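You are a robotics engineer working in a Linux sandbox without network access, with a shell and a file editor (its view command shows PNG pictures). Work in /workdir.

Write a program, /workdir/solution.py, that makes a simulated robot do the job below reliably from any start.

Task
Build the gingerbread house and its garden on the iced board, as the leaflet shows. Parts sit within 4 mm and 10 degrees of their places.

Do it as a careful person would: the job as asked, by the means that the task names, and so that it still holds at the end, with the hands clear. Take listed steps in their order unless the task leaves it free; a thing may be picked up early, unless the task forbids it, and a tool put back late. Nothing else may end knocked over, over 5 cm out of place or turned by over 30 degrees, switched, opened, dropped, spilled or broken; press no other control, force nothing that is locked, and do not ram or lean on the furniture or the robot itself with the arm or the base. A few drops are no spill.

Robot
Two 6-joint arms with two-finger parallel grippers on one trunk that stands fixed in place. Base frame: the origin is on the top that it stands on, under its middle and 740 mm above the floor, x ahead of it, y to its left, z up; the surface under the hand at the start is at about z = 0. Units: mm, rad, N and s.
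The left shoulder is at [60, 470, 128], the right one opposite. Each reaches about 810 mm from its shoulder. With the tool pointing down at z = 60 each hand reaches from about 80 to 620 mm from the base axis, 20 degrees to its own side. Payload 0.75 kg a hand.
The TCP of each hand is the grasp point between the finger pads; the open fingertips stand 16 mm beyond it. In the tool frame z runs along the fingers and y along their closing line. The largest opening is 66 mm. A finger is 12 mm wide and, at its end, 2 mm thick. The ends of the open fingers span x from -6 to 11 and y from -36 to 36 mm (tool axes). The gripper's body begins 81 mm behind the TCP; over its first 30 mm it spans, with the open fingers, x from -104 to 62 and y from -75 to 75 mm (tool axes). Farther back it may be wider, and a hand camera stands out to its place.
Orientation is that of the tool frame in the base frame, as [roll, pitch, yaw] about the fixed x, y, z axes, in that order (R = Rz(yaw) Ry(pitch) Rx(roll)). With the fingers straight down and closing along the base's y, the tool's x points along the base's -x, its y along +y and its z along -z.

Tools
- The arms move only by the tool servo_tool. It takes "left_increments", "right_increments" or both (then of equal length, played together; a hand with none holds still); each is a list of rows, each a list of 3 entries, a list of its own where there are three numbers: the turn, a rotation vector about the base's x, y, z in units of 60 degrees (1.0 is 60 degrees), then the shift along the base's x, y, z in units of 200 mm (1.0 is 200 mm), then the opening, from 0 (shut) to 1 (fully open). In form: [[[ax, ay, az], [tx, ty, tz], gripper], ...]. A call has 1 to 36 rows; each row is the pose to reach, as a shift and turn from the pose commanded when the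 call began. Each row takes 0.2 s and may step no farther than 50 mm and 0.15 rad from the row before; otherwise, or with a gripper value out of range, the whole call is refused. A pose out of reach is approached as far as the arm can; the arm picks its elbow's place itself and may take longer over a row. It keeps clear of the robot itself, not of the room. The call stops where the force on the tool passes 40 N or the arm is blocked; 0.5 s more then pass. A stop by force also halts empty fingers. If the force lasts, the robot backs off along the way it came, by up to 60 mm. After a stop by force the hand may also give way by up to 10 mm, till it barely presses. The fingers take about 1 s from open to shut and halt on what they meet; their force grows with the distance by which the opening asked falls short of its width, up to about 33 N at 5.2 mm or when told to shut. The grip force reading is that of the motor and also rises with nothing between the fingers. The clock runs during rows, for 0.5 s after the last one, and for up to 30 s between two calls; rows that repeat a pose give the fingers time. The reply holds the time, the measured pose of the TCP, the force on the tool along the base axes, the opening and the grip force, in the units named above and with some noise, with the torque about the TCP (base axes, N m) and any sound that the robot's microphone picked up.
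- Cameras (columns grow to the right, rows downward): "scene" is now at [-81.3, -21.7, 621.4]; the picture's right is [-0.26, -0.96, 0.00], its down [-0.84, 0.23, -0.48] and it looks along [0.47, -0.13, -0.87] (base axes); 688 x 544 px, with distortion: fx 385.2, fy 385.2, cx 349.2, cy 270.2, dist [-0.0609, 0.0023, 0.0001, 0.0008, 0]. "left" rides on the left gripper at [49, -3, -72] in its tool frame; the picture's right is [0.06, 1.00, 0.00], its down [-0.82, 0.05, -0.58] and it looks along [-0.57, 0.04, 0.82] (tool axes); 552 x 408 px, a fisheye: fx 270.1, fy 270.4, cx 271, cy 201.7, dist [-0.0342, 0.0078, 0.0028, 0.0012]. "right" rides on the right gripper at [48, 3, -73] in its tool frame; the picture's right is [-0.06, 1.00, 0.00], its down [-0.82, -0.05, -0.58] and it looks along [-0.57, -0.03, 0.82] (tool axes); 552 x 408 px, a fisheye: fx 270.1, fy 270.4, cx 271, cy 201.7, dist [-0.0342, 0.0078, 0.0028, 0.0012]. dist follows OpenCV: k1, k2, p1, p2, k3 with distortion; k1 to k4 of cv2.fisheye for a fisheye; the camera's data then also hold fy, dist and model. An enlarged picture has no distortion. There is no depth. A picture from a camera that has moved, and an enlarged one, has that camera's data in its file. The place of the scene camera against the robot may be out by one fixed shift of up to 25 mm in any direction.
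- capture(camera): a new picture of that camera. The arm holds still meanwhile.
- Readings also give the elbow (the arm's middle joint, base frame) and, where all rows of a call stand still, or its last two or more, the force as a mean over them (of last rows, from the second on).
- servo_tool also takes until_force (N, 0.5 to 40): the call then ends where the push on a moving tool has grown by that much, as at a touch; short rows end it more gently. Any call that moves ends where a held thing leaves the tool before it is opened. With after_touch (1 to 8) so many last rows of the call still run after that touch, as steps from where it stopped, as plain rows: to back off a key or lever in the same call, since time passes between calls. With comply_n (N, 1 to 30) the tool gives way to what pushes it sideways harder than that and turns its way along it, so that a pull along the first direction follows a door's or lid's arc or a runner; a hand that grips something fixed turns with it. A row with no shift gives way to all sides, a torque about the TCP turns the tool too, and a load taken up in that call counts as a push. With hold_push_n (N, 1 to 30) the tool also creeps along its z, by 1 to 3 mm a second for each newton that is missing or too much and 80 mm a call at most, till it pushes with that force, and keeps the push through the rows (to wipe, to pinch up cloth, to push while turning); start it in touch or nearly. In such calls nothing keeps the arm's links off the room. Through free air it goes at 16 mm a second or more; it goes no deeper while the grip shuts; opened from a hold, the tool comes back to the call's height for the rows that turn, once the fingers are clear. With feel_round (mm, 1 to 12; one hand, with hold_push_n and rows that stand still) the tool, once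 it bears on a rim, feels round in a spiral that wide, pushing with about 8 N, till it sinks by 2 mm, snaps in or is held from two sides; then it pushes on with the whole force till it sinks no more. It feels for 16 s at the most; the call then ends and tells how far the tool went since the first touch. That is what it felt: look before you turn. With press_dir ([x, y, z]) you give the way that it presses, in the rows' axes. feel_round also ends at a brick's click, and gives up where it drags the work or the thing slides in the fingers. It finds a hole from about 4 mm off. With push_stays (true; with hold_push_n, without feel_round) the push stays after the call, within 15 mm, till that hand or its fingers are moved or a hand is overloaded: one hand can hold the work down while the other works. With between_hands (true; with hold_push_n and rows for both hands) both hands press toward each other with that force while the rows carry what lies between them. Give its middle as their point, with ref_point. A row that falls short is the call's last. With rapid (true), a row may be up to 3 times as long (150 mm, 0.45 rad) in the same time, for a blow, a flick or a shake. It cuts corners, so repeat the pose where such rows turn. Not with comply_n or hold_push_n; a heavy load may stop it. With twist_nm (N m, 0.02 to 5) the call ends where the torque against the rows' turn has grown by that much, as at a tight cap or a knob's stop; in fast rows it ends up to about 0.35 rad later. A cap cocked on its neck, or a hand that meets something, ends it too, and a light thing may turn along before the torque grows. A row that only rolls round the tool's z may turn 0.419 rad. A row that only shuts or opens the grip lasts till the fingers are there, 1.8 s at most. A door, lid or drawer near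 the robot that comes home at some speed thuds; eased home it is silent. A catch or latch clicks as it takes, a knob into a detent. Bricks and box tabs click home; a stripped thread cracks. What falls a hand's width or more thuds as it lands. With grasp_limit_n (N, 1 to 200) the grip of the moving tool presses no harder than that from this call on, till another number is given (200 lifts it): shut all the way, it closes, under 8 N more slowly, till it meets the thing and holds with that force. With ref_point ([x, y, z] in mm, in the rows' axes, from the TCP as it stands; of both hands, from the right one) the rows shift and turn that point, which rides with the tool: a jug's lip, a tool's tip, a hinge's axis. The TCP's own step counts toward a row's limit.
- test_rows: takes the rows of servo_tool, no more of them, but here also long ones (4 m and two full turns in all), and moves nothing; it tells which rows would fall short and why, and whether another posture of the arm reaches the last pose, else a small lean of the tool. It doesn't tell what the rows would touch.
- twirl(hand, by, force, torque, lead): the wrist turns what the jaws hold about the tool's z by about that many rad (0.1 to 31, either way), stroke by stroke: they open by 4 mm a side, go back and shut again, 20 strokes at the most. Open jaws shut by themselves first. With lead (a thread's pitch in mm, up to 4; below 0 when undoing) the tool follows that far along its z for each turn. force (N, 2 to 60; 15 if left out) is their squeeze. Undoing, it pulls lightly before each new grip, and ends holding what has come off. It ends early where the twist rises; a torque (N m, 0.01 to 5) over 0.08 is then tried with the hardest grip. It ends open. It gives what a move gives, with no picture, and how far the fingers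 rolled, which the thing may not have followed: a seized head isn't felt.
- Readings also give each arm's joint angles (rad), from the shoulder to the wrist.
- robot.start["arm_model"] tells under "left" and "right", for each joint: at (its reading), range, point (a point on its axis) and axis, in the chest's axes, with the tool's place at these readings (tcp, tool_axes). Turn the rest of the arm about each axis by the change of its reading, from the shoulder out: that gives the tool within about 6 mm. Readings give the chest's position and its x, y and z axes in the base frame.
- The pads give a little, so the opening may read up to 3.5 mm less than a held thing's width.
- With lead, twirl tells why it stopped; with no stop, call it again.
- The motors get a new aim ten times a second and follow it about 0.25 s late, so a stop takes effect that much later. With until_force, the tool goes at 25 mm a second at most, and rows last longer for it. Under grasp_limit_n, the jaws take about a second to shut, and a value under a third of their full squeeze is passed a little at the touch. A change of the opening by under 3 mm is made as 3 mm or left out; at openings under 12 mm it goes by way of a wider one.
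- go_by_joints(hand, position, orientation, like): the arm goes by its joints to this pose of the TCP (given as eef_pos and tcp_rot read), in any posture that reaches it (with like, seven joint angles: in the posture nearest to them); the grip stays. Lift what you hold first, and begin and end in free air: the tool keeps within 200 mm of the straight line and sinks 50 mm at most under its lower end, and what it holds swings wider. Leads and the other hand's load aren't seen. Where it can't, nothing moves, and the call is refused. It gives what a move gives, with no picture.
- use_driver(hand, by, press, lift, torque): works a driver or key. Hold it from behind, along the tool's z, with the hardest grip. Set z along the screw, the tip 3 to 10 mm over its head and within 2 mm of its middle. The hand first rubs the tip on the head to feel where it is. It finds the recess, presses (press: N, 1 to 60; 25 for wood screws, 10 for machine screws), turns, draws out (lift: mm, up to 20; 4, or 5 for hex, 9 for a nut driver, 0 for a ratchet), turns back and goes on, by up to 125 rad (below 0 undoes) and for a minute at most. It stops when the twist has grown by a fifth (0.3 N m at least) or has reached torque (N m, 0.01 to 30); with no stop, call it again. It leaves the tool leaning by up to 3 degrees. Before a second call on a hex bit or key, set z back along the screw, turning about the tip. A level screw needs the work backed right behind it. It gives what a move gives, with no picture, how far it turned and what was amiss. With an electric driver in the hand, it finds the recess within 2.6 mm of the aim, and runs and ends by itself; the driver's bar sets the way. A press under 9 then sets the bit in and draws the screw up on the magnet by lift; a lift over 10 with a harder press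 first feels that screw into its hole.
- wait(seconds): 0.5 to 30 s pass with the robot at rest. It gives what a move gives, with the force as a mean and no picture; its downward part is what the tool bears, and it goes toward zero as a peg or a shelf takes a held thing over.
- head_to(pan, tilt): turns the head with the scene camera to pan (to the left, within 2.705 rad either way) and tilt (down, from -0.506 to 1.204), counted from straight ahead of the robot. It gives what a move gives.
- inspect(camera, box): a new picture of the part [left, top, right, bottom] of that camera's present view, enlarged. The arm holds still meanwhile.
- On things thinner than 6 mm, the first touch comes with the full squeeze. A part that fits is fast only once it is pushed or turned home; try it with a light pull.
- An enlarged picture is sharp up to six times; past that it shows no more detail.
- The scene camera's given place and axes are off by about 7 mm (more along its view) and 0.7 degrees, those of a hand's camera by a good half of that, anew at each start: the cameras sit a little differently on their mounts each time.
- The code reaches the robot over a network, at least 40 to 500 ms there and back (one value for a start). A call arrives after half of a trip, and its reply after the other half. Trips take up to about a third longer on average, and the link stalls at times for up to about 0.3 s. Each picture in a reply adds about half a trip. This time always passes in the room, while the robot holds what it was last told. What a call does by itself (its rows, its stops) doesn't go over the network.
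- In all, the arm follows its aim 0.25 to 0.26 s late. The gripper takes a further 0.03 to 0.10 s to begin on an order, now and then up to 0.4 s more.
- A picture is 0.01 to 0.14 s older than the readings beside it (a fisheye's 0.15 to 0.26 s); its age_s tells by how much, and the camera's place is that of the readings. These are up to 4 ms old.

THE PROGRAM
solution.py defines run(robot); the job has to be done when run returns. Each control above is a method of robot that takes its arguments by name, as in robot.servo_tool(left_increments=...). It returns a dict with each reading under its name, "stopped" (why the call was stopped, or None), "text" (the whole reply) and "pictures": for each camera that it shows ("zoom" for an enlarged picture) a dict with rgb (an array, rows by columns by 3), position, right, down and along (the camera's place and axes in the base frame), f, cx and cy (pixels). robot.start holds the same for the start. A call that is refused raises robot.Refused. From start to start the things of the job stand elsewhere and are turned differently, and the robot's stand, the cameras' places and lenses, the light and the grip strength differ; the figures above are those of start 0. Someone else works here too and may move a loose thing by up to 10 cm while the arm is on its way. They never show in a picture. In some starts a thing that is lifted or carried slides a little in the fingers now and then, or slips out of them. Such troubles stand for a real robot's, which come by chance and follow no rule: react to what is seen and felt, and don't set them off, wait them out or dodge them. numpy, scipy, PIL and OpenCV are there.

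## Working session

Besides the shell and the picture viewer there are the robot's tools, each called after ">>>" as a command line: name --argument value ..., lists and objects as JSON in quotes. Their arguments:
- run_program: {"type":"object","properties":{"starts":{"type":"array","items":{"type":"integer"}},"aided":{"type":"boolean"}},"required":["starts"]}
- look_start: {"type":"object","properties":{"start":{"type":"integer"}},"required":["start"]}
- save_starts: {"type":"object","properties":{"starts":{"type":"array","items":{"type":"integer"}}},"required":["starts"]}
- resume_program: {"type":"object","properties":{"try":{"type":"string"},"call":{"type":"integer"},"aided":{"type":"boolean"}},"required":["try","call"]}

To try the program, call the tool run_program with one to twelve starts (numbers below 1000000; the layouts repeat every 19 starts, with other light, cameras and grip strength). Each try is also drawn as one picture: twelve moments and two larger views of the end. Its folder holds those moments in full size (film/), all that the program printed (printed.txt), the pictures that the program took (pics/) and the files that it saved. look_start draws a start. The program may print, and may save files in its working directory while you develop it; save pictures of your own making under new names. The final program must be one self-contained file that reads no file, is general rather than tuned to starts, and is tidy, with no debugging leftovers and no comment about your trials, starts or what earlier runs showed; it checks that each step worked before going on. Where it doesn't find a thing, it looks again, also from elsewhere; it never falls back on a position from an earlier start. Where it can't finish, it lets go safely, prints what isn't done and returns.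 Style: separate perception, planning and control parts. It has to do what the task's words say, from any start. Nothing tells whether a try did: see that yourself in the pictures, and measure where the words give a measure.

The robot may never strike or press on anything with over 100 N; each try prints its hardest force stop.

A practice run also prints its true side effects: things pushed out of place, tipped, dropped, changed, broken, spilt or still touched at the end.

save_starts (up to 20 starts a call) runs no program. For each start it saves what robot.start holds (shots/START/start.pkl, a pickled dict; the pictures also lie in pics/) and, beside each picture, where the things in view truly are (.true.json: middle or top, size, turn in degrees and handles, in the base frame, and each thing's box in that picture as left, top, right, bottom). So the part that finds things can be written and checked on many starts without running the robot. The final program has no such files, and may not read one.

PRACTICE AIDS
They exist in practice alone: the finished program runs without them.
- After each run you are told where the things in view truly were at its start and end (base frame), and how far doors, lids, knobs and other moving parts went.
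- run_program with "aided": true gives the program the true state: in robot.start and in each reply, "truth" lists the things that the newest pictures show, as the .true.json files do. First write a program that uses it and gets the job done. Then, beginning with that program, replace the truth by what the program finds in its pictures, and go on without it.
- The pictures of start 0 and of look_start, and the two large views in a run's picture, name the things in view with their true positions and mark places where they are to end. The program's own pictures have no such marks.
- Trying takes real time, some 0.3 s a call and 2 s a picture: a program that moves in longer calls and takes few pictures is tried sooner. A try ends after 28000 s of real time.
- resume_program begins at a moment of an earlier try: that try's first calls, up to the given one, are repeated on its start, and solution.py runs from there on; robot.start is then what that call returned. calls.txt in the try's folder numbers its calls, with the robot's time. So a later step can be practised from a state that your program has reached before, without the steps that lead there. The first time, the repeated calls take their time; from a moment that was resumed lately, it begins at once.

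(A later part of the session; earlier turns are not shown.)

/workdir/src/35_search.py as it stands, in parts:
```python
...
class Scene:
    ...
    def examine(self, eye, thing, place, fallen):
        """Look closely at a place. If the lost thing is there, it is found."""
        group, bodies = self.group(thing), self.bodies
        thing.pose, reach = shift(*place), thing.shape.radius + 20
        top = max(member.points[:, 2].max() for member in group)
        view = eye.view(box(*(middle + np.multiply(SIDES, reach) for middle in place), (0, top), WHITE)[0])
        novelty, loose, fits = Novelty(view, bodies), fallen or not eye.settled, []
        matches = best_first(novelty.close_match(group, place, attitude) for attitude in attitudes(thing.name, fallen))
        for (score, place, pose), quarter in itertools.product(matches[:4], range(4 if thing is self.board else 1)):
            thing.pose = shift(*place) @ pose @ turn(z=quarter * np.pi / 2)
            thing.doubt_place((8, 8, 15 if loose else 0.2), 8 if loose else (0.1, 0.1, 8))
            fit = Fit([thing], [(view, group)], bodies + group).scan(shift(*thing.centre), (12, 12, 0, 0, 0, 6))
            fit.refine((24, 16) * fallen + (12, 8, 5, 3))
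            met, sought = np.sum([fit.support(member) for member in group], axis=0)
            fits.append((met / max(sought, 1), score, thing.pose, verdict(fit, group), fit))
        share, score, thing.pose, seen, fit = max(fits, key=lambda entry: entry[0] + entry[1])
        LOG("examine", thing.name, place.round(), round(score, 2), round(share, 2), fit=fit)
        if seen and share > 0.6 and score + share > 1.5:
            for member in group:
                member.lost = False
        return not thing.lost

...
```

```bash
cd /workdir; sed -i 's/np.multiply(SIDES, reach) for middle in place), (0, top), WHITE)/np.multiply(SIDES, reach) for middle in place[:2]), (0, top), WHITE)/' src/35_search.py; cat src/00_head.py src/10_shapes.py
```

```text
"""Build the gingerbread house and its garden on the iced board.

The file has five parts: geometry and shapes, perception, planning, control, and the job itself.
Lengths are in mm and angles in rad. A pose is a 4 x 4 matrix, and a twist is a shift followed by a turn.
"""
import contextlib
import functools
import itertools
from collections import namedtuple

import cv2
import numpy as np
from scipy.linalg import block_diag
from scipy.spatial import ConvexHull
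from scipy.spatial.transform import Rotation


# ======================================================================================================================
# Geometry
# ======================================================================================================================

DEG = np.pi / 180
UP = np.array([0.0, 0.0, 1.0])


def shift(x=0.0, y=0.0, z=0.0):
    pose = np.eye(4)
    pose[:3, 3] = x, y, z
    return pose


def turn(x=0.0, y=0.0, z=0.0):
    """The pose of a rotation vector."""
    pose = np.eye(4)
    pose[:3, :3] = cv2.Rodrigues(np.array([x, y, z], float))[0]
    return pose


def from_twist(twist):
    return shift(*twist[:3]) @ turn(*twist[3:])


def to_twist(pose):
    return np.r_[pose[:3, 3], Rotation.from_matrix(pose[:3, :3]).as_rotvec()]


def inverse(pose):
    result = np.eye(4)
    result[:3, :3] = pose[:3, :3].T
    result[:3, 3] = -pose[:3, :3].T @ pose[:3, 3]
    return result


def between(start, end):
    """The twist, in the axes of start, that leads to end."""
    return to_twist(inverse(start) @ end)


def blend(start, end, share):
    return start @ from_twist(share * between(start, end))


def apply(pose, points):
    return np.asarray(points) @ pose[:3, :3].T + pose[:3, 3]


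def unit(vectors):
    return vectors / np.maximum(np.linalg.norm(vectors, axis=-1, keepdims=True), 1e-9)


def yaw_of(pose):
    return np.arctan2(pose[1, 0], pose[0, 0])


def spread(shifts, turns):
    """The covariance of a twist from its standard deviations in mm and degrees."""
    return np.diag(np.r_[np.broadcast_to(shifts, 3), np.broadcast_to(turns, 3) * DEG] ** 2)


def carry_twist(pose):
    """The matrix that re-expresses a twist of a frame as one of the frame at the given pose in it."""
    back = pose[:3, :3].T
    return np.block([[back, -back @ np.cross(np.eye(3), pose[:3, 3])], [np.zeros((3, 3)), back]])


class Shape:
    """A rigid thing as a union of coloured convex solids, each given by the points that span it."""

    def __init__(self, solids, trim=()):
        solids, self.bulk = [*solids, *trim], len(solids)
        self.points = np.concatenate([points for points, _ in solids])
        self.colours = np.array([colour for _, colour in solids])
        self.centres = np.array([points.mean(0) for points, _ in solids])
        self.radii = np.array([np.linalg.norm(points - points.mean(0), axis=1).max() for points, _ in solids])
        self.planes, edges, first = [], [], 0
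        for index, (points, _) in enumerate(solids):
            hull = ConvexHull(points)
            self.planes.append(np.unique(hull.equations.round(4), axis=0))
            for face, corner in itertools.product(range(len(hull.simplices)), range(3)):
                other = hull.neighbors[face, corner]
                if other > face and hull.equations[face, :3] @ hull.equations[other, :3] < 0.9999:
                    a, b = np.delete(hull.simplices[face], corner)
                    cuts = int(np.linalg.norm(points[a] - points[b]) / 8) + 1
                    edges += [(index, first + a, first + b, k / cuts, (k + 1) / cuts,
                               *hull.equations[face], *hull.equations[other]) for k in range(cuts)]
            first += len(points)
        edges = np.array(edges)
        self.edge_solid, self.edge_points = edges[:, 0].astype(int), edges[:, 1:3].astype(int)
        self.edge_span, self.edge_faces = edges[:, 3:5], edges[:, 5:].reshape(-1, 2, 4)
        self.low, self.high = self.points.min(0), self.points.max(0)
        self.centre, self.radius = (self.low + self.high) / 2, np.linalg.norm(self.high - self.low) / 2

    def along_edges(self, edges, shares):
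        a, b = self.points[self.edge_points[edges, 0]], self.points[self.edge_points[edges, 1]]
        return a + (b - a) * shares[:, None]

    def cast(self, eye, rays, trim=True):
        """The distance along each unit ray to the first solid that it meets, and that solid's colour."""
        depths, colours = np.full(len(rays), np.inf), np.full(len(rays), -1)
        offsets = self.centres - eye
        near = (offsets ** 2).sum(1)[:, None] - np.maximum(offsets @ rays.T, 0) ** 2 < self.radii[:, None] ** 2
        for index in np.flatnonzero(near.any(1)[:None if trim else self.bulk]):
            chosen, planes = np.flatnonzero(near[index]), self.planes[index]
            slopes = rays[chosen] @ planes[:, :3].T + 1e-12
            crossings = -(planes[:, :3] @ eye + planes[:, 3]) / slopes
            enter = np.where(slopes < 0, crossings, -np.inf).max(1)
            leave = np.where(slopes > 0, crossings, np.inf).min(1)
            hit = (enter < leave) & (enter > 0) & (enter < depths[chosen])
            depths[chosen[hit]], colours[chosen[hit]] = enter[hit], self.colours[index]
        return depths, colours

    def clearance(self, points):
        """How far each point lies outside the solids, the trim left out."""
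        return np.min([(points @ planes[:, :3].T + planes[:, 3]).max(1) for planes in self.planes[:self.bulk]], axis=0)


# ======================================================================================================================
# Shapes of the things. Each stands on its origin, with x along its width, y to its back and z up.
# ======================================================================================================================

WHITE, BLUE, BROWN, WOOD, RED, YELLOW, GREEN, BLACK, CRIMSON, MARBLE = range(10)
THICKNESS = 6.8
SIDES = (-1, 1)


def box(xs, ys, zs, colour):
    return np.array(list(itertools.product(xs, ys, zs)), float), colour


def rounded_box(xs, ys, zs, radius, colour):
    middle = np.mean([xs, ys, zs], axis=1)
    half = np.maximum(np.ptp([xs, ys, zs], axis=1) / 2 - radius, 0.01)
    corner = unit(np.array([[2, 0, 0], [0, 2, 0], [0, 0, 2], [1, 1, 0], [1, 0, 1], [0, 1, 1], [1, 1, 1]], float))
    signs = np.array(list(itertools.product(SIDES, repeat=3)))
    return (middle + signs[:, None] * (half + radius * corner)).reshape(-1, 3), colour


def turned(profile, colour):
    """A solid of revolution from (radius, z) pairs."""
    angles = np.arange(20) * np.pi / 10
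    return np.array([(r * np.cos(a), r * np.sin(a), z) for r, z in profile for a in angles]), colour


def slab(outline, colour, ys):
    return np.array([(x, y, z) for x, z in outline for y in ys], float), colour


def mirror(outline):
    return [(-x, z) for x, z in outline]


def biscuit(middles=(), pairs=()):
    """An upright biscuit from the right halves of convex outlines on its middle line and from paired outlines."""
    outlines = [half + mirror(half) for half in middles] + list(pairs) + [mirror(outline) for outline in pairs]
    return [slab(outline, BROWN, np.multiply(SIDES, THICKNESS / 2)) for outline in outlines]


def stroke(start, end, width):
    start, end = np.array(start, float), np.array(end, float)
    across = unit(end - start)[::-1] * (-width / 2, width / 2)
    return [start + across, end + across, end - across, start - across]


def icing(outlines, colour=WHITE):
    """Icing on both faces of an upright biscuit, mirrored where it lies beside the middle line."""
    outlines = [*outlines, *(mirror(outline) for outline in outlines if min(x for x, _ in outline) > -3)]
    return [slab(outline, colour, side * (THICKNESS / 2 + np.array([0, 0.55])))
            for outline in outlines for side in SIDES]


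def square(x, z, size):
    return [(x + i * size / 2, z + j * size / 2) for i, j in itertools.product(SIDES, SIDES)]


def ring(x, y, z, radius, tube):
    angles, section = np.arange(17) * np.pi / 8, np.arange(8) * np.pi / 4
    radii = radius + tube * np.cos(section)
    loops = [np.c_[x + radii * np.cos(a), y + radii * np.sin(a), z + tube * np.sin(section)] for a in angles]
    return [(np.r_[a, b], WHITE) for a, b in zip(loops, loops[1:])]


def board_layout():
    """The middles of the seats on the board."""
    return dict(top=13.3, house=50.0, wall=43.5, gable=43.5, tree=(101.0, 50.0), man=(-88.0, -42.0),
                fence=(88.0, -94.0), snowman=(88.0, -42.0), path=(26.0, -26.0, 33.0))


def board_solids():
    seats = board_layout()
    top, house, wall, gable = (seats[name] for name in ("top", "house", "wall", "gable"))
    width, beside = 6.3, 7.2

    def bead(x, y, length, lengthwise):
        half = np.array([length, width])[::1 if lengthwise else -1] / 2
        return rounded_box((x - half[0], x + half[0]), (y - half[1], y + half[1]), (top - 0.7, top + 8.7), 2.5, WHITE)

    def socket(x, y, length):
        return [solid for side in SIDES for solid in (bead(x, y + side * beside, length, True),
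                                                      bead(x + side * (length / 2 + 2.9), y, 16.4, False))]

    beads = socket(*seats["man"], 38.5)
    rings = ring(*seats["snowman"], top + 2.2, 16.2, 2.5)
    for side in SIDES:
        beads += socket(side * seats["tree"][0], seats["tree"][1], 26.5)
        beads += socket(side * seats["fence"][0], seats["fence"][1], 60.4)
        for end in SIDES:
            beads += [bead(side * 33.6, house + end * (gable + beside), 37.0, True),
                      bead(side * 25.6, house + end * (gable - beside), 21.0, True),
                      bead(side * 54.2, house + end * gable, 11.8, False),
                      bead(side * wall + end * beside, house, 59.9, False)]
        x, y, pitch = seats["path"]
        for row in range(3):
            rings += ring(side * x, y - row * pitch, top + 2.2, 12.7, 2.6)
    glaze = box(np.multiply(SIDES, 129.0), np.multiply(SIDES, 112.0), (top - 1, top), BLUE)
    return [rounded_box((-132, 132), (-115, 115), (0.7, top - 0.8), 1.4, CRIMSON), glaze, *beads], rings


def gable_solids(door):
    apex, foot, shoulder, eave, notch = (0, 103.8), (49.9, 0), (49.9, 34.4), (67.7, 43.8), (64.5, 49.4)
    hook = [eave, (73.8, 51.0), (69.3, 54.3), notch]
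    lines = [stroke((0, 96.8), (57.6, 48.2), 1.5)]
    if not door:
        return (biscuit([[foot, shoulder], [shoulder, eave, notch, apex]], [hook]),
                icing(lines + [square(20.1, 32.1, 19.8)]))
    half, spring = 13.1, 38.6
    arch = [(np.cos(a), np.sin(a)) for a in np.arange(4) * np.pi / 6]
    inner = [(half * c, spring + half * s) for c, s in arch]
    piping = [((half + 3.4) * c, spring + (half + 2.3) * s) for c, s in arch]
    slope = [(x, apex[1] + (notch[1] - apex[1]) * x / notch[0]) for x, _ in inner]
    pairs = [hook, [(half, 0), foot, shoulder, inner[0]], [inner[0], shoulder, eave, notch, slope[0]]]
    pairs += [inner[k:k + 2] + slope[k:k + 2] for k in range(3)]
    lines += [stroke(a, b, 1.8) for a, b in zip([(piping[0][0], 10.9)] + piping, piping)]
    return biscuit(pairs=pairs), icing(lines + [square(0, 72.5, 17.6)])


def wall_solids():
    half = 38.3
    return biscuit([[(half, 0), (half, 59.6)]]), icing([square(17.0, 30.3, 19.6)])


def tree_solids():
    trunk, low, middle, high = 12.0, 14.3, 34.3, 54.4
    tiers = [[(trunk, 0), (trunk, low)], [(24.6, low), (10.7, middle)], [(19.7, middle), (8.8, high)],
             [(13.7, high), (0, 79.6)]]
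    garlands = [((0, 18.1), (18.0, 21.1)), ((0, 26.2), (10.9, 29.1)), ((0, 38.2), (13.9, 41.1)),
                ((0, 46.2), (7.9, 49.1)), ((0, 58.2), (8.9, 61.1))]
    return biscuit(tiers), icing([stroke(a, b, 1.3) for a, b in garlands], GREEN)


def man_solids():
    waist, chest, arm, reach, head = (11.0, 27.5), 47.7, 41.0, 19.0, 57.0
    quarter = [(np.cos(a), np.sin(a)) for a in np.arange(-3, 4) * np.pi / 6]
    middles = [[(0, 17.0), waist, (waist[0], chest)], [(reach + 5.5 * c, arm + 5.2 * s) for c, s in quarter],
               [(11.5 * c, head + 11.6 * s) for c, s in quarter]]
    leg = [(3.1, 0), (17.9, 0), waist, (0, 18.3)]
    return biscuit(middles, [leg]), icing([stroke((19.1, arm - 3.9), (19.0, arm + 4.0), 1.9)])


def fence_solids():
    half, rail, shoulder, top, pitch, width = 28.9, 18.9, 31.6, 36.9, 16.0, 4.9
    xs = (pitch / 2, pitch * 3 / 2)
    pickets = [[(x - width, rail), (x + width, rail), (x + width, shoulder), (x, top), (x - width, shoulder)]
               for x in xs]
    lines = [stroke((x, 11.9), (x, 31.9), 1.9) for x in xs] + [stroke((0, 16.0), (27.0, 16.0), 1.6)]
    return biscuit([[(half, 0), (half, rail)]], pickets), icing(lines)


def roof_solids():
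    thick = 5.4
    knob = turned([(8.9, thick), (9.0, 15.6), (8.6, 17.1), (5.0, 20.0)], RED)
    lattice, pitch, across, along = [], 22.0, 31.0, 55.1
    for side, row in itertools.product(SIDES, range(-3, 4)):
        xs = max(-across, -along - row * pitch), min(across, along - row * pitch)
        line = stroke(*[(side * x, x + row * pitch) for x in xs], 1.7)
        lattice.append((np.array([(x, y, thick + z) for x, y in line for z in (0, 0.8)]), WHITE))
    return [box(np.multiply(SIDES, 40.9), np.multiply(SIDES, 58.9), (0, thick), BROWN), knob], lattice


def chimney_solids():
    half, deep, notch, top = 15.7, 10.9, 11.3, 34.5
    leg = [(half, 0), (half, top), (0, top), (0, notch)]
    cap = rounded_box(np.multiply(SIDES, 16.8), np.multiply(SIDES, 11.9), (top, 40.0), 2, WHITE)
    return [slab(leg, BROWN, (-deep, deep)), slab(mirror(leg), BROWN, (-deep, deep)), cap], []


def snowman_solids():
    neck, brim = 21.0, 36.0
    return [turned([(10.0, 0), (12.5, 3.1), (12.5, 15.4), (9.0, neck)], WHITE),
            turned([(10.2, neck), (10.4, 24.1)], RED), turned([(9.1, neck), (10.5, brim)], WHITE),
            turned([(10.4, brim), (10.5, 38.4)], BLACK), turned([(6.2, brim), (6.5, 47.2)], BLACK)], []


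def gumdrop_solids(colour):
    return [turned([(8.9, 0), (8.6, 9.4), (7.9, 11.7), (6.5, 14.9), (3.0, 16.6)], colour)], []


def rack_layout():
    """The height of a rack's grooves, and their spacing."""
    return 9.2, 42.0


def rack_solids(grooves):
    floor, pitch = rack_layout()
    xs = np.multiply(SIDES, 54.7 if grooves == 4 else 33.8)
    ys = (np.arange(grooves) - (grooves - 1) / 2) * pitch
    base = box(xs, (ys[0] - 13.7, ys[-1] + 13.3), (0, floor), WOOD)
    return [base] + [box(xs, (y + side * 4.9, y + side * 12.1), (floor, 19.0), WOOD) for y in ys for side in SIDES], []


def finger_solids(side):
    """A finger in the tool's axes, with its pad on the plane y = 0."""
    sections = [(16, -1.8, 8.1, 0, 1.7), (-45, -24.1, 20.1, 6.1, 28.6)]
    return [(np.array([(x, side * y, z) for z, *sizes in sections for x in sizes[:2] for y in sizes[2:]]), BLACK)], []


def hand_boxes():
    """The gripper behind its fingers, in the tool's axes: rail, wrist, and the two cameras."""
    return [((-30, 30), (-75, 75), (-105, -81)), ((-36, 36), (-38, 38), (-235, -105)),
            ((-104, -30), (-22, 22), (-135, -81)), ((30, 62), (-20, 20), (-100, -66))]


def hand_solids():
    knuckles = (-30, 30), (-42, 42), (-81, -45)
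    return [box(*sizes, BLACK) for sizes in [knuckles, *hand_boxes()]], []


def column_solids(radius, height):
    return [turned([(radius, 0), (radius, height)], BLACK)], []


SHAPES = {name: Shape(*solids) for name, solids in {
    "board": board_solids(), "house rack": rack_solids(4), "garden rack": rack_solids(5),
    "window gable": gable_solids(False), "door gable": gable_solids(True), "wall": wall_solids(),
    "tree": tree_solids(), "man": man_solids(), "fence": fence_solids(), "roof": roof_solids(),
    "chimney": chimney_solids(), "snowman": snowman_solids(), "red gumdrop": gumdrop_solids(RED),
    "yellow gumdrop": gumdrop_solids(YELLOW), "green gumdrop": gumdrop_solids(GREEN),
    "finger -1": finger_solids(-1), "finger 1": finger_solids(1), "hand": hand_solids(),
    "pedestal": column_solids(115, 175), "mast": column_solids(45, 600)}.items()}
```

```bash
cd /workdir; cat src/70_job.py
```

```text
# ======================================================================================================================
# The job
# ======================================================================================================================

def misplacement(part, goal):
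    """How far a part is from a goal, as a share of what is accepted."""
    twists = np.array([between(pose, part.world) for pose in goal @ symmetries(part.name)])
    distance = np.linalg.norm(part.centre - apply(goal, part.shape.centre))
    angle = np.linalg.norm(twists[:, 3:5] if is_round(part.name) else twists[:, 3:], axis=1).min()
    return max(distance / 3.2, angle / (8 * DEG))


class Job:
    TRIES, HOVER = 10, 13.0

    def __init__(self, robot):
        self.robot, self.scene, self.seats = robot, Scene(), leaflet_seats()
        self.arms = [Arm(robot, side) for side in ARM_SIDES]
        self.columns = [Thing("mast")] + [Thing("pedestal", shift(*arm.linkage.shoulder[:2])) for arm in self.arms]
        self.head, self.clutter, self.advanced = None, np.zeros(Heights.SIZE, np.float32), 0
        self.tries = dict.fromkeys((seat.label for seat in self.seats), 0)

    # Getting ready

    def wake(self):
        """Bring the arms out of the scene camera's way, find the things, and learn the arms' errors."""
        for arm in self.arms:
            rise = np.linspace(0, max(245 - arm.tool.pose[2, 3], 0), 3)
            with contextlib.suppress(Setback):
                arm.follow([arm.linkage.raised(arm.joints, rise), [arm.home]], BRISK)
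            arm.eye = Eye(self.robot, arm.side, arm.hand)
            self.scene.grippers += [arm.hand, *arm.fingers]
        for pan, tilt in ((0, 1.05), (0, 1.15), (-0.3, 1.05), (0.3, 1.05), (0, 0.9)):
            if self.scene.board.lost:
                self.robot.head_to(pan=pan, tilt=tilt)
                self.head = Eye(self.robot, "scene")
                self.scene.search(self.head, [self.scene.board])
        if self.scene.board.lost:
            raise Setback("the board isn't to be seen")
        self.scene.level(self.head)
        self.take_stock()
        for arm in self.arms:
            self.calibrate(arm)

    def calibrate(self, arm):
        """Learn where the hand's camera sits from the fingers, and the arm's errors from the board."""
        for _ in range(14):
            if len(arm.model.sightings) < 6:
                with contextlib.suppress(Setback):
                    self.travel(arm, self.planner(arm).vantage(arm, self.scene.board.centre))
                    if not arm.eye.settled:
                        self.align_eye(arm)
                    if not self.take_bearings(arm):
                        self.take_stock()
        self.take_stock()
        if len(arm.model.sightings) < 3:
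            raise Setback(f"the {arm.side} hand's camera doesn't find the board")

    def take_bearings(self, arm):
        """Let the arm's model learn from a picture of the board. Tells whether the board was seen."""
        arm.rest()
        board, arm.tool.doubt = self.scene.board, spread(15, 4)
        fit = Fit([arm.tool], [(arm.eye.view(board.points), [board])], self.scene.bodies)
        spans = np.array([0, 0, 0, 9, 9, 6]) / (1 + len(arm.model.sightings) / 2)
        seen = verdict(fit.scan(arm.eye.frame.world, spans).refine((20, 12, 8, 5, 3)), [board])
        if seen:
            fit.accept()
            arm.model.learn(arm.joints, arm.tool.pose, arm.tool.doubt)
        LOG("calibrate", arm.side, seen, fit.departure() / np.repeat([1, DEG], 3), fit=fit)
        arm.correct(np.eye(4))
        return seen

    def align_eye(self, arm):
        arm.eye.frame.doubt = spread(3.5, 0.8)
        for opening in (20, 42, FULL_OPENING):
            arm.open(opening)
            arm.rest()
            ends = box((-15, 15), np.multiply(SIDES, opening / 2 + 18), (-22, 22), BLACK)[0]
            fit = Fit([arm.eye.frame], [(arm.eye.view(apply(arm.tool.pose, ends)), arm.fingers)], arm.fingers)
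            if verdict(fit.seek(arm.eye.frame.world, (9, 9, 8, 0, 0, 0)), arm.fingers):
                fit.accept()
                arm.eye.settled = True
            else:
                fit.undo()
            LOG("align", arm.side, fit.departure() / np.repeat([1, DEG], 3), fit=fit)

    # Looking and moving

    def take_stock(self):
        """With the arms out of the way, check the known things, search for lost ones and map what else is about."""
        for arm in sorted(self.arms, key=self.check_cargo) * 3:
            if np.abs(arm.joints - arm.home).max() > 0.05:
                with contextlib.suppress(Setback):
                    self.travel(arm, arm.home)
            self.check_cargo(arm)
        view = self.head.view()
        self.scene.review(self.head, view)
        self.clutter = Heights.of_clutter(Novelty(view, self.scene.bodies), self.columns)

    def check_cargo(self, arm):
        if arm.cargo and arm.width < 0.4 * arm.grasp.widths:
            self.scene.lose(arm.cargo)
            arm.cargo = None
        return arm.cargo is not None

    def hunt(self, name):
        """Search for the lost parts of a name, standing or fallen: with the scene camera, then with the hands' own."""
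        parts, board = [part for part in self.scene.things if part.name == name and part.lost], self.scene.board
        around = apply(board.world, [(0, 160, 0), (-210, 110, 0), (210, 110, 0), (0, -60, 0)])
        self.scene.search(self.head, parts, fallen=True)
        for target in [place for part in parts for place in part.haunts[:1]] + list(around):
            if all(part.lost for part in parts):
                with contextlib.suppress(Setback):
                    eye = self.overlook(target).eye
                    for fallen in (False, True):
                        self.scene.search(eye, parts, fallen)
                self.take_stock()
        for part in parts:
            if not part.lost:
                self.study(part)

    def overlook(self, place):
        """Bring a hand's camera over a place. Gives the arm."""
        for arm in sorted(self.arms, key=lambda arm: np.linalg.norm(arm.linkage.shoulder - place)):
            if (joints := self.planner(arm).vantage(arm, place, (0.1, 0.3))) is not None:
                self.travel(arm, joints)
                self.sight(arm, place[None], [])
                return arm
        raise Setback("no hand can look there")

    def study(self, part):
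        """Fix the pose of a part that may lie anyhow, from the pictures of two cameras."""
        focus = surroundings(part.points, 25)
        views = [self.head.view(focus)]
        arm = self.overlook(part.centre)
        views.append(arm.eye.view(focus))
        part.doubt_place(8, 6)
        fit = Fit([part, arm.tool], [(view, [part]) for view in views], self.scene.known).refine((30, 20, 12, 8, 5, 3))
        LOG("study", part.name, fit.departure()[:6] / np.repeat([1, DEG], 3), to_twist(part.pose), fit=fit, part=part)
        if not verdict(fit, [part], views[1]):
            fit.undo()
        self.take_stock()

    def planner(self, arm=None, without=None, planned=()):
        """A planner among the planned and known things but one; for one arm's moves, the other hand is among them."""
        bodies = [*self.columns, *planned, *(self.scene.bodies if arm else self.scene.known)]
        bodies = [body for body in bodies if body is not without and not (arm and body.rides_on(arm.tool))]
        return Planner(Heights(self.clutter, bodies), self.arms)

    def travel(self, arm, joints, descend=True):
        if joints is None:
            raise Setback("the place is out of reach")
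        cargo = apply(arm.cargo.pose, skin(arm.cargo.name)) if arm.cargo else np.zeros((0, 3))
        legs = self.planner(arm).route(arm, arm.joints, joints, arm.opening or arm.width, cargo)
        if legs is None and joints is arm.home:
            legs = [arm.linkage.raised(arm.joints, np.arange(0.0, 181, 20)), [joints]]
        if legs is None:
            arm.mishaps.append(joints)
            raise Setback("there is no free way")
        arm.follow(legs[:None if descend else 2], STEADY if arm.cargo else BRISK)

    def sight(self, arm, focus, eyes):
        """Pictures of some points, with the tool's pose and doubt as the arm's model gives them."""
        arm.rest()
        arm.correct(np.eye(4))
        arm.tool.doubt = arm.model.doubt(arm.joints) + spread(0.6, 0.15)
        return [eye.view(surroundings(focus, 18)) for eye in eyes]

    def sight_both(self, arm, focus):
        return self.sight(arm, focus, (arm.eye, self.head))

    def sight_board(self, arm, focus):
        """Pictures of some points by the board, from which the poses of the board and the tool are corrected.

        Where too little of the board shows, the parts on it count too.
        """
        board, views = self.scene.board, self.sight_both(arm, focus)
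        members = self.scene.members(board)
        board.doubt_rest(1)
        fit = Fit([board, arm.tool], [(view, [board]) for view in views], self.scene.bodies).refine()
        if not all(verdict(fit, [board], view) for view in views):
            fit.undo()
            fit = Fit([board, arm.tool], [(view, members) for view in views], self.scene.bodies).refine()
        LOG("  board", fit.departure()[:6] / np.repeat([1, DEG], 3), arm=arm, fit=fit)
        if verdict(fit, members) is False:
            fit.undo()
            raise Setback("the board isn't where it was")
        fit.accept()
        return views

    def locate(self, arm, part, views, **search):
        """Correct the poses of a part and of the tool from pictures. Gives the verdict on the part."""
        LOG("shot", self, arm, part, views)
        held = part.parent in [other.tool for other in self.arms]
        if held:
            carry = carry_twist(shift(*-PAD) @ part.pose)
            part.doubt = carry @ spread((1, 0.4, 1), 1 if part.name in BISCUITS else 2) @ carry.T
        else:
            part.doubt_rest(2)
        sights = [(view, [part] + arm.fingers * (view.mount is None)) for view in views]
        fit = Fit([part, arm.tool], sights, self.scene.bodies)
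        fit.seek(part.parent.pose @ shift(*PAD), (16, 0, 16, 0, 12, 0), **search) if held else fit.refine()
        verdicts = [verdict(fit, [part], view) for view in views]
        seen = any(verdicts) or (False if False in verdicts else None)
        LOG("locate", part.name, seen, fit.departure()[:6] / np.repeat([1, DEG], 3), arm=arm, fit=fit, part=part)
        fit.accept() if seen else fit.undo()
        arm.trust_look()
        return seen

    # Handling a part

    def take(self, arm, part, grasp, way):
        """Grip a part, coming from the side to which the way points."""
        arm.opening = opening = min(grasp.widths + 2 * FINGER_GAP, FULL_OPENING)
        self.travel(arm, arm.joints_for(shift(*way) @ part.world @ grasp.poses))
        if self.locate(arm, part, self.sight(arm, part.points, [arm.eye])) is False:
            arm.mishaps.append(arm.joints)
            if part.showing is None and part.parent is None:
                self.scene.lose(part)
            raise Setback(f"the {part.name} isn't where it was")
        tool = part.world @ grasp.poses
        arm.glide([shift(*way) @ tool, tool], SLOW)
        arm.settle(tool, shift(*PAD), (1.8, 1.3, 1.8))
        if np.linalg.norm(arm.miss(tool, shift(*PAD))[:3]) < 3.5:
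            arm.shut(squeeze(part.name))
        LOG("gripped", part.name, arm.width, grasp.widths, arm.miss(tool, shift(*PAD)) / np.repeat([1, DEG], 3))
        if abs(arm.width - grasp.widths + 0.5) > 2.5 + 0.05 * grasp.widths:
            arm.mishaps.append(arm.joints)
            arm.open(opening)
            arm.glide([shift(*way) @ arm.tool.pose], SLOW)
            raise Setback(f"the fingers missed the {part.name}")
        slide = arm.miss(tool, shift(*PAD)) * (1, 0, 1, 0, 1, 0)
        part.parent, part.pose = arm.tool, inverse(grasp.poses @ shift(*PAD) @ from_twist(slide) @ shift(*-PAD))
        arm.cargo, arm.grasp, arm.displays = part, grasp, 0

    def release(self, arm, way):
        arm.cargo = None
        arm.open(arm.grasp.widths + 2 * FINGER_GAP)
        arm.glide([shift(*way) @ arm.tool.pose], SLOW)

    def look_at_cargo(self, arm, goal, sight, **search):
        """Find how the cargo sits in the fingers. Tells whether it has slid since the last look."""
        part, before = arm.cargo, arm.cargo.pose
        if not self.check_cargo(arm):
            raise Setback(f"the {part.name} slipped out")
        views = sight(arm, np.r_[part.points, apply(goal, part.shape.points)])
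        arm.tool.doubt = arm.tool.doubt + spread(0.015 * np.linalg.norm((goal - part.world)[:3, 3]), 0)
        if self.locate(arm, part, views, **search) is False:
            raise Setback(f"the {part.name} isn't seen in the fingers")
        return np.abs(between(before, part.pose) / np.repeat([1, DEG], 3)).max() > 3

    def display(self, arm):
        """Show the cargo to the scene camera, in case it has slid far."""
        self.travel(arm, self.planner(arm).display(arm, self.head))
        self.look_at_cargo(arm, arm.cargo.world, self.sight_both, leans=(0, -22, 22, -44, 44), margin=7)
        arm.displays += 1

    def set_down(self, arm, goal, aside, parent):
        """Carry the cargo over its goal, line it up by sight, lower it and let go."""
        part, way, sight = arm.cargo, way_out(goal), self.sight_board if parent else self.sight_both
        place = Frame(goal)
        place.attach(parent)

        def tool(height, offset=0):
            return shift(*height * way + offset) @ place.world @ inverse(part.pose)

        for descend in (False, True):
            self.travel(arm, arm.joints_for(tool(self.HOVER, aside)), descend)
            self.scene.suspect(apply(goal, part.shape.centre), part.shape.radius)
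            slid = self.look_at_cargo(arm, place.world, sight, margin=7 + 8 * arm.displays)
            if slid and (part.name in BISCUITS or np.isinf(self.planner(arm).costs(arm, place.world[None], arm.held))):
                raise Setback(f"the {part.name} has slid in the fingers")
        along = aside @ goal[:3, 0] * goal[:3, 0]
        stages = tool(self.HOVER, along), tool(4.5, along), tool(0.6)
        arm.settle(stages[0], part.pose, (1.2, 1.0, 3))
        for before, stage in zip(stages, stages[1:]):
            if np.abs(arm.miss(before, part.pose)[:2]).max() < 3:
                arm.glide([stage], GENTLE, touching=True)
            LOG("lowered", part.name, arm.miss(stage, part.pose) / np.repeat([1, DEG], 3))
            if arm.miss(stage, part.pose)[2] > 3.5:
                arm.mishaps.append(arm.joints)
                arm.glide([stages[0]], SLOW)
                raise Setback(f"the {part.name} didn't go home")
        part.parent, part.pose, part.showing = parent, place.pose, np.inf
        self.release(arm, arm.grasp.lifts * way)
        if self.locate(arm, part, sight(arm, part.points)) is False:
            raise Setback(f"the {part.name} didn't stay")
        LOG("placed", part.name, between(place.world, part.world) / np.repeat([1, DEG], 3))

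    def hand_over(self, plan):
        giver, part = plan.arm, plan.arm.cargo
        self.travel(giver, giver.joints_for(plan.goal @ inverse(part.pose)))
        self.look_at_cargo(giver, plan.goal, self.sight_both)
        self.take(plan.taker, part, plan.taking, -60 * (part.world @ plan.taking.poses)[:3, 2])
        self.release(giver, -60 * giver.tool.pose[:3, 2])

    def carry_out(self, part, plan, aside=np.zeros(3)):
        if not plan.arm:
            raise Setback(f"the {part.name} can't be brought there")
        arm, board = plan.arm, self.scene.board
        LOG("plan", part.name, arm.side, plan.kind, plan.cost, to_twist(plan.grasp.poses), plan.grasp.lifts)
        if not arm.cargo:
            part.source = part.world
            self.scene.confirm(self.head, part)
            if part.lost:
                raise Setback(f"the {part.name} has moved")
            way = way_out(part.world)
            self.take(arm, part, plan.grasp, plan.grasp.lifts * way)
            arm.glide([shift(*20 * way) @ arm.tool.pose], SLOW)
        if plan.kind == "hand":
            self.hand_over(plan)
        else:
            self.set_down(arm, plan.goal, board.pose[:3, :3] @ aside, board if plan.kind == "seat" else None)

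    def holds(self, part, planner):
        """The ways in which each arm holds a part or could take it."""
        return {arm: arm.held for arm in self.arms if arm.cargo is part} or planner.holds(part)

    def cargo(self):
        return [arm.cargo for arm in self.arms if arm.cargo]

    def attempt(self, label, action, *arguments):
        """Try an action, after a look at whatever is still in a hand, and take stock."""
        LOG("step", label, job=self)
        try:
            for arm in self.arms:
                if arm.cargo:
                    self.display(arm)
            action(*arguments)
        except Setback as setback:
            print(f"{label}: {setback}")
        self.take_stock()

    def stow(self, part, planned=()):
        """Put a part out of the way: a biscuit back where it came from, and else on a free place."""
        holds, planner = self.holds(part, self.planner(without=part)), self.planner(without=part, planned=planned)
        goals = part.source @ symmetries(part.name) if part.name in BISCUITS else planner.free_poses(part.name)
        plan = planner.direct(holds, goals, "top")
        if not plan.arm and part in self.cargo():
            plan = planner.direct(holds, planner.free_poses(part.name, TOOL_DOWN @ part.pose), "top")
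        self.carry_out(part, plan)

    # Bringing the board within reach

    def preview(self, distance):
        """The board, this far forward, with the tall parts on it."""
        board = Thing("board", self.scene.board.pose @ shift(y=distance))
        return [board] + [Thing(seat.name, seat.pose, board) for seat in self.seats if not is_low(seat.name)]

    def awkwardness(self, distance):
        """The greatest cost of reaching a low seat beside the house, with the board this far forward."""
        planned = self.preview(distance)
        planner = Planner(Heights(self.clutter, self.columns + planned), self.arms)
        return max(planner.direct({arm: grasps_of(seat.name) for arm in self.arms},
                                  planned[0].pose @ seat.pose @ symmetries(seat.name)[:2], "seat").cost
                   for seat in self.seats if is_low(seat.name))

    def advance(self):
        """How far the board has to go forward, short of racks and clutter, for all of its seats to be in reach."""
        best = self.awkwardness(0), 0
        if best[0] > 2.5:
            racks = Heights(self.clutter, [thing for thing in self.scene.known if thing.name in RACK_LOADS])
            for distance in range(20, 181, 20):
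                lead = apply(self.scene.board.pose, [(x, 115 + distance, 0) for x in np.linspace(-132, 132, 45)])
                if best[0] < 0.9 or not racks.is_bare(lead, 1).all():
                    break
                best = min(best, (self.awkwardness(distance), distance))
        return best[1]

    def make_way(self, distance):
        """Clear a part out of the board's way or, with none left there, push the board."""
        def is_ahead(part):
            across, along, _ = apply(inverse(self.scene.board.pose), part.points).T
            return ((np.abs(across) < 140) & (along > 0) & (along < distance + 160)).any()

        ahead = self.cargo() or [part for part in self.scene.known if part.name in LOOSE_PARTS and is_ahead(part)]
        if ahead:
            self.stow(ahead[0], self.preview(distance) + self.preview(distance + 60)[:1])
        else:
            self.push_board(distance)

    def push_board(self, distance):
        """Slide the board along its length with the fingertips."""
        board, (handles, lead) = self.scene.board, board_handles(distance > 0)
        goal, bare = board.pose @ shift(y=distance), Planner(Heights(self.clutter, self.columns), self.arms)
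        holds = {arm: handles._replace(costs=handles.costs + bare.costs(arm, goal[None], handles)[0])
                 for arm in self.arms}
        plan = self.planner().direct(holds, board.pose[None], "push")
        if not plan.arm:
            raise Setback("the board can't be pushed")
        arm, handle, rise = plan.arm, plan.grasp.poses, shift(z=plan.grasp.lifts)
        arm.opening = plan.grasp.widths + 2 * FINGER_GAP
        self.travel(arm, arm.joints_for(rise @ board.pose @ handle))
        self.sight_board(arm, apply(board.pose @ handle, [(0, -50, 16), (0, 50, 16)]))
        arm.trust_look()
        arm.glide([rise @ board.pose @ handle, board.pose @ handle], SLOW)
        arm.settle(board.pose @ handle, shift(*PAD), (2, 2, 1.5))
        arm.glide([goal @ shift(y=lead) @ handle, goal @ handle], 2 * GENTLE, touching=True)
        arm.glide([rise @ goal @ handle], SLOW)
        LOG("slide", distance, plan.cost, arm.side, to_twist(handle))
        board.pose, board.showing, self.advanced = goal, np.inf, self.advanced + distance

    # The leaflet's steps

    def goal_of(self, seat):
        return self.scene.board.world @ seat.pose

    def filler(self, seat, slack=1):
        """The part that sits in a seat, if one does."""
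        return next((part for part in self.scene.known if part.name == seat.name and part not in self.cargo()
                     and misplacement(part, self.goal_of(seat)) < slack), None)

    def next_seat(self):
        """The first empty seat, or the first for the part in a hand. A part that won't sit any better is let be."""
        names = [part.name for part in self.cargo()]
        return next((seat for seat in self.seats if seat.name in (names or [seat.name])
                     and not self.filler(seat, 1 if self.tries[seat.label] < 4 else 2)), None)

    def spare_parts(self, seat):
        """The parts that could fill a seat. One that is in a hand or in the seat's way is the only choice."""
        seated = [self.filler(other, 2) for other in self.seats if other is not seat]
        parts = [part for part in self.scene.known if part.name == seat.name and part not in seated]
        place = apply(self.goal_of(seat), SHAPES[seat.name].centre)
        return self.cargo() or [part for part in parts if np.linalg.norm(part.centre - place) < 18] or parts

    def fill(self, seat):
        """Bring a part to a seat, or a stage nearer to it."""
        if self.scene.board.lost:
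            raise Setback("the board isn't to be seen")
        if not self.cargo() and any(part.lost and part.name == seat.name for part in self.scene.things):
            self.hunt(seat.name)
        options = []
        for part in self.spare_parts(seat):
            planner = self.planner(without=part)
            options.append((part, planner.plan(seat.name, self.holds(part, planner), self.goal_of(seat))))
        if not options:
            raise Setback(f"no {seat.name} is to be seen")
        self.carry_out(*min(options, key=lambda option: option[1].cost), seat.aside)

    def build(self):
        """Fill the seats in their order, until all are filled or one has had all of its tries."""
        while (seat := self.next_seat()) and self.tries[seat.label] < self.TRIES:
            self.tries[seat.label] += 1
            self.attempt(seat.label, self.fill, seat)

    def check_work(self):
        """Look closely at all that is on the board."""
        for thing in self.scene.group(self.scene.board):
            thing.showing = np.inf
        self.take_stock()

    def let_go(self):
        """Put down whatever is still in a hand."""
        for _ in range(3):
            for part in self.cargo():
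                self.attempt(part.name, self.stow, part)

    def do(self):
        self.wake()
        for _ in range(self.TRIES):
            if not self.scene.board.lost and (distance := self.advance()):
                self.attempt("board", self.make_way, distance)
            else:
                break
        self.build()
        self.check_work()
        self.build()
        self.let_go()
        if self.advanced > 40:
            self.attempt("board", self.push_board, 15 - self.advanced)
            self.check_work()

    def report(self):
        missing = [seat.label for seat in self.seats if not self.filler(seat)]
        print("Not done: " + ", ".join(missing) if missing else "The house and its garden are built.")


def run(robot):
    job = Job(robot)
    try:
        job.do()
    except Setback as setback:
        print(f"Can't begin: {setback}")
    job.report()
```

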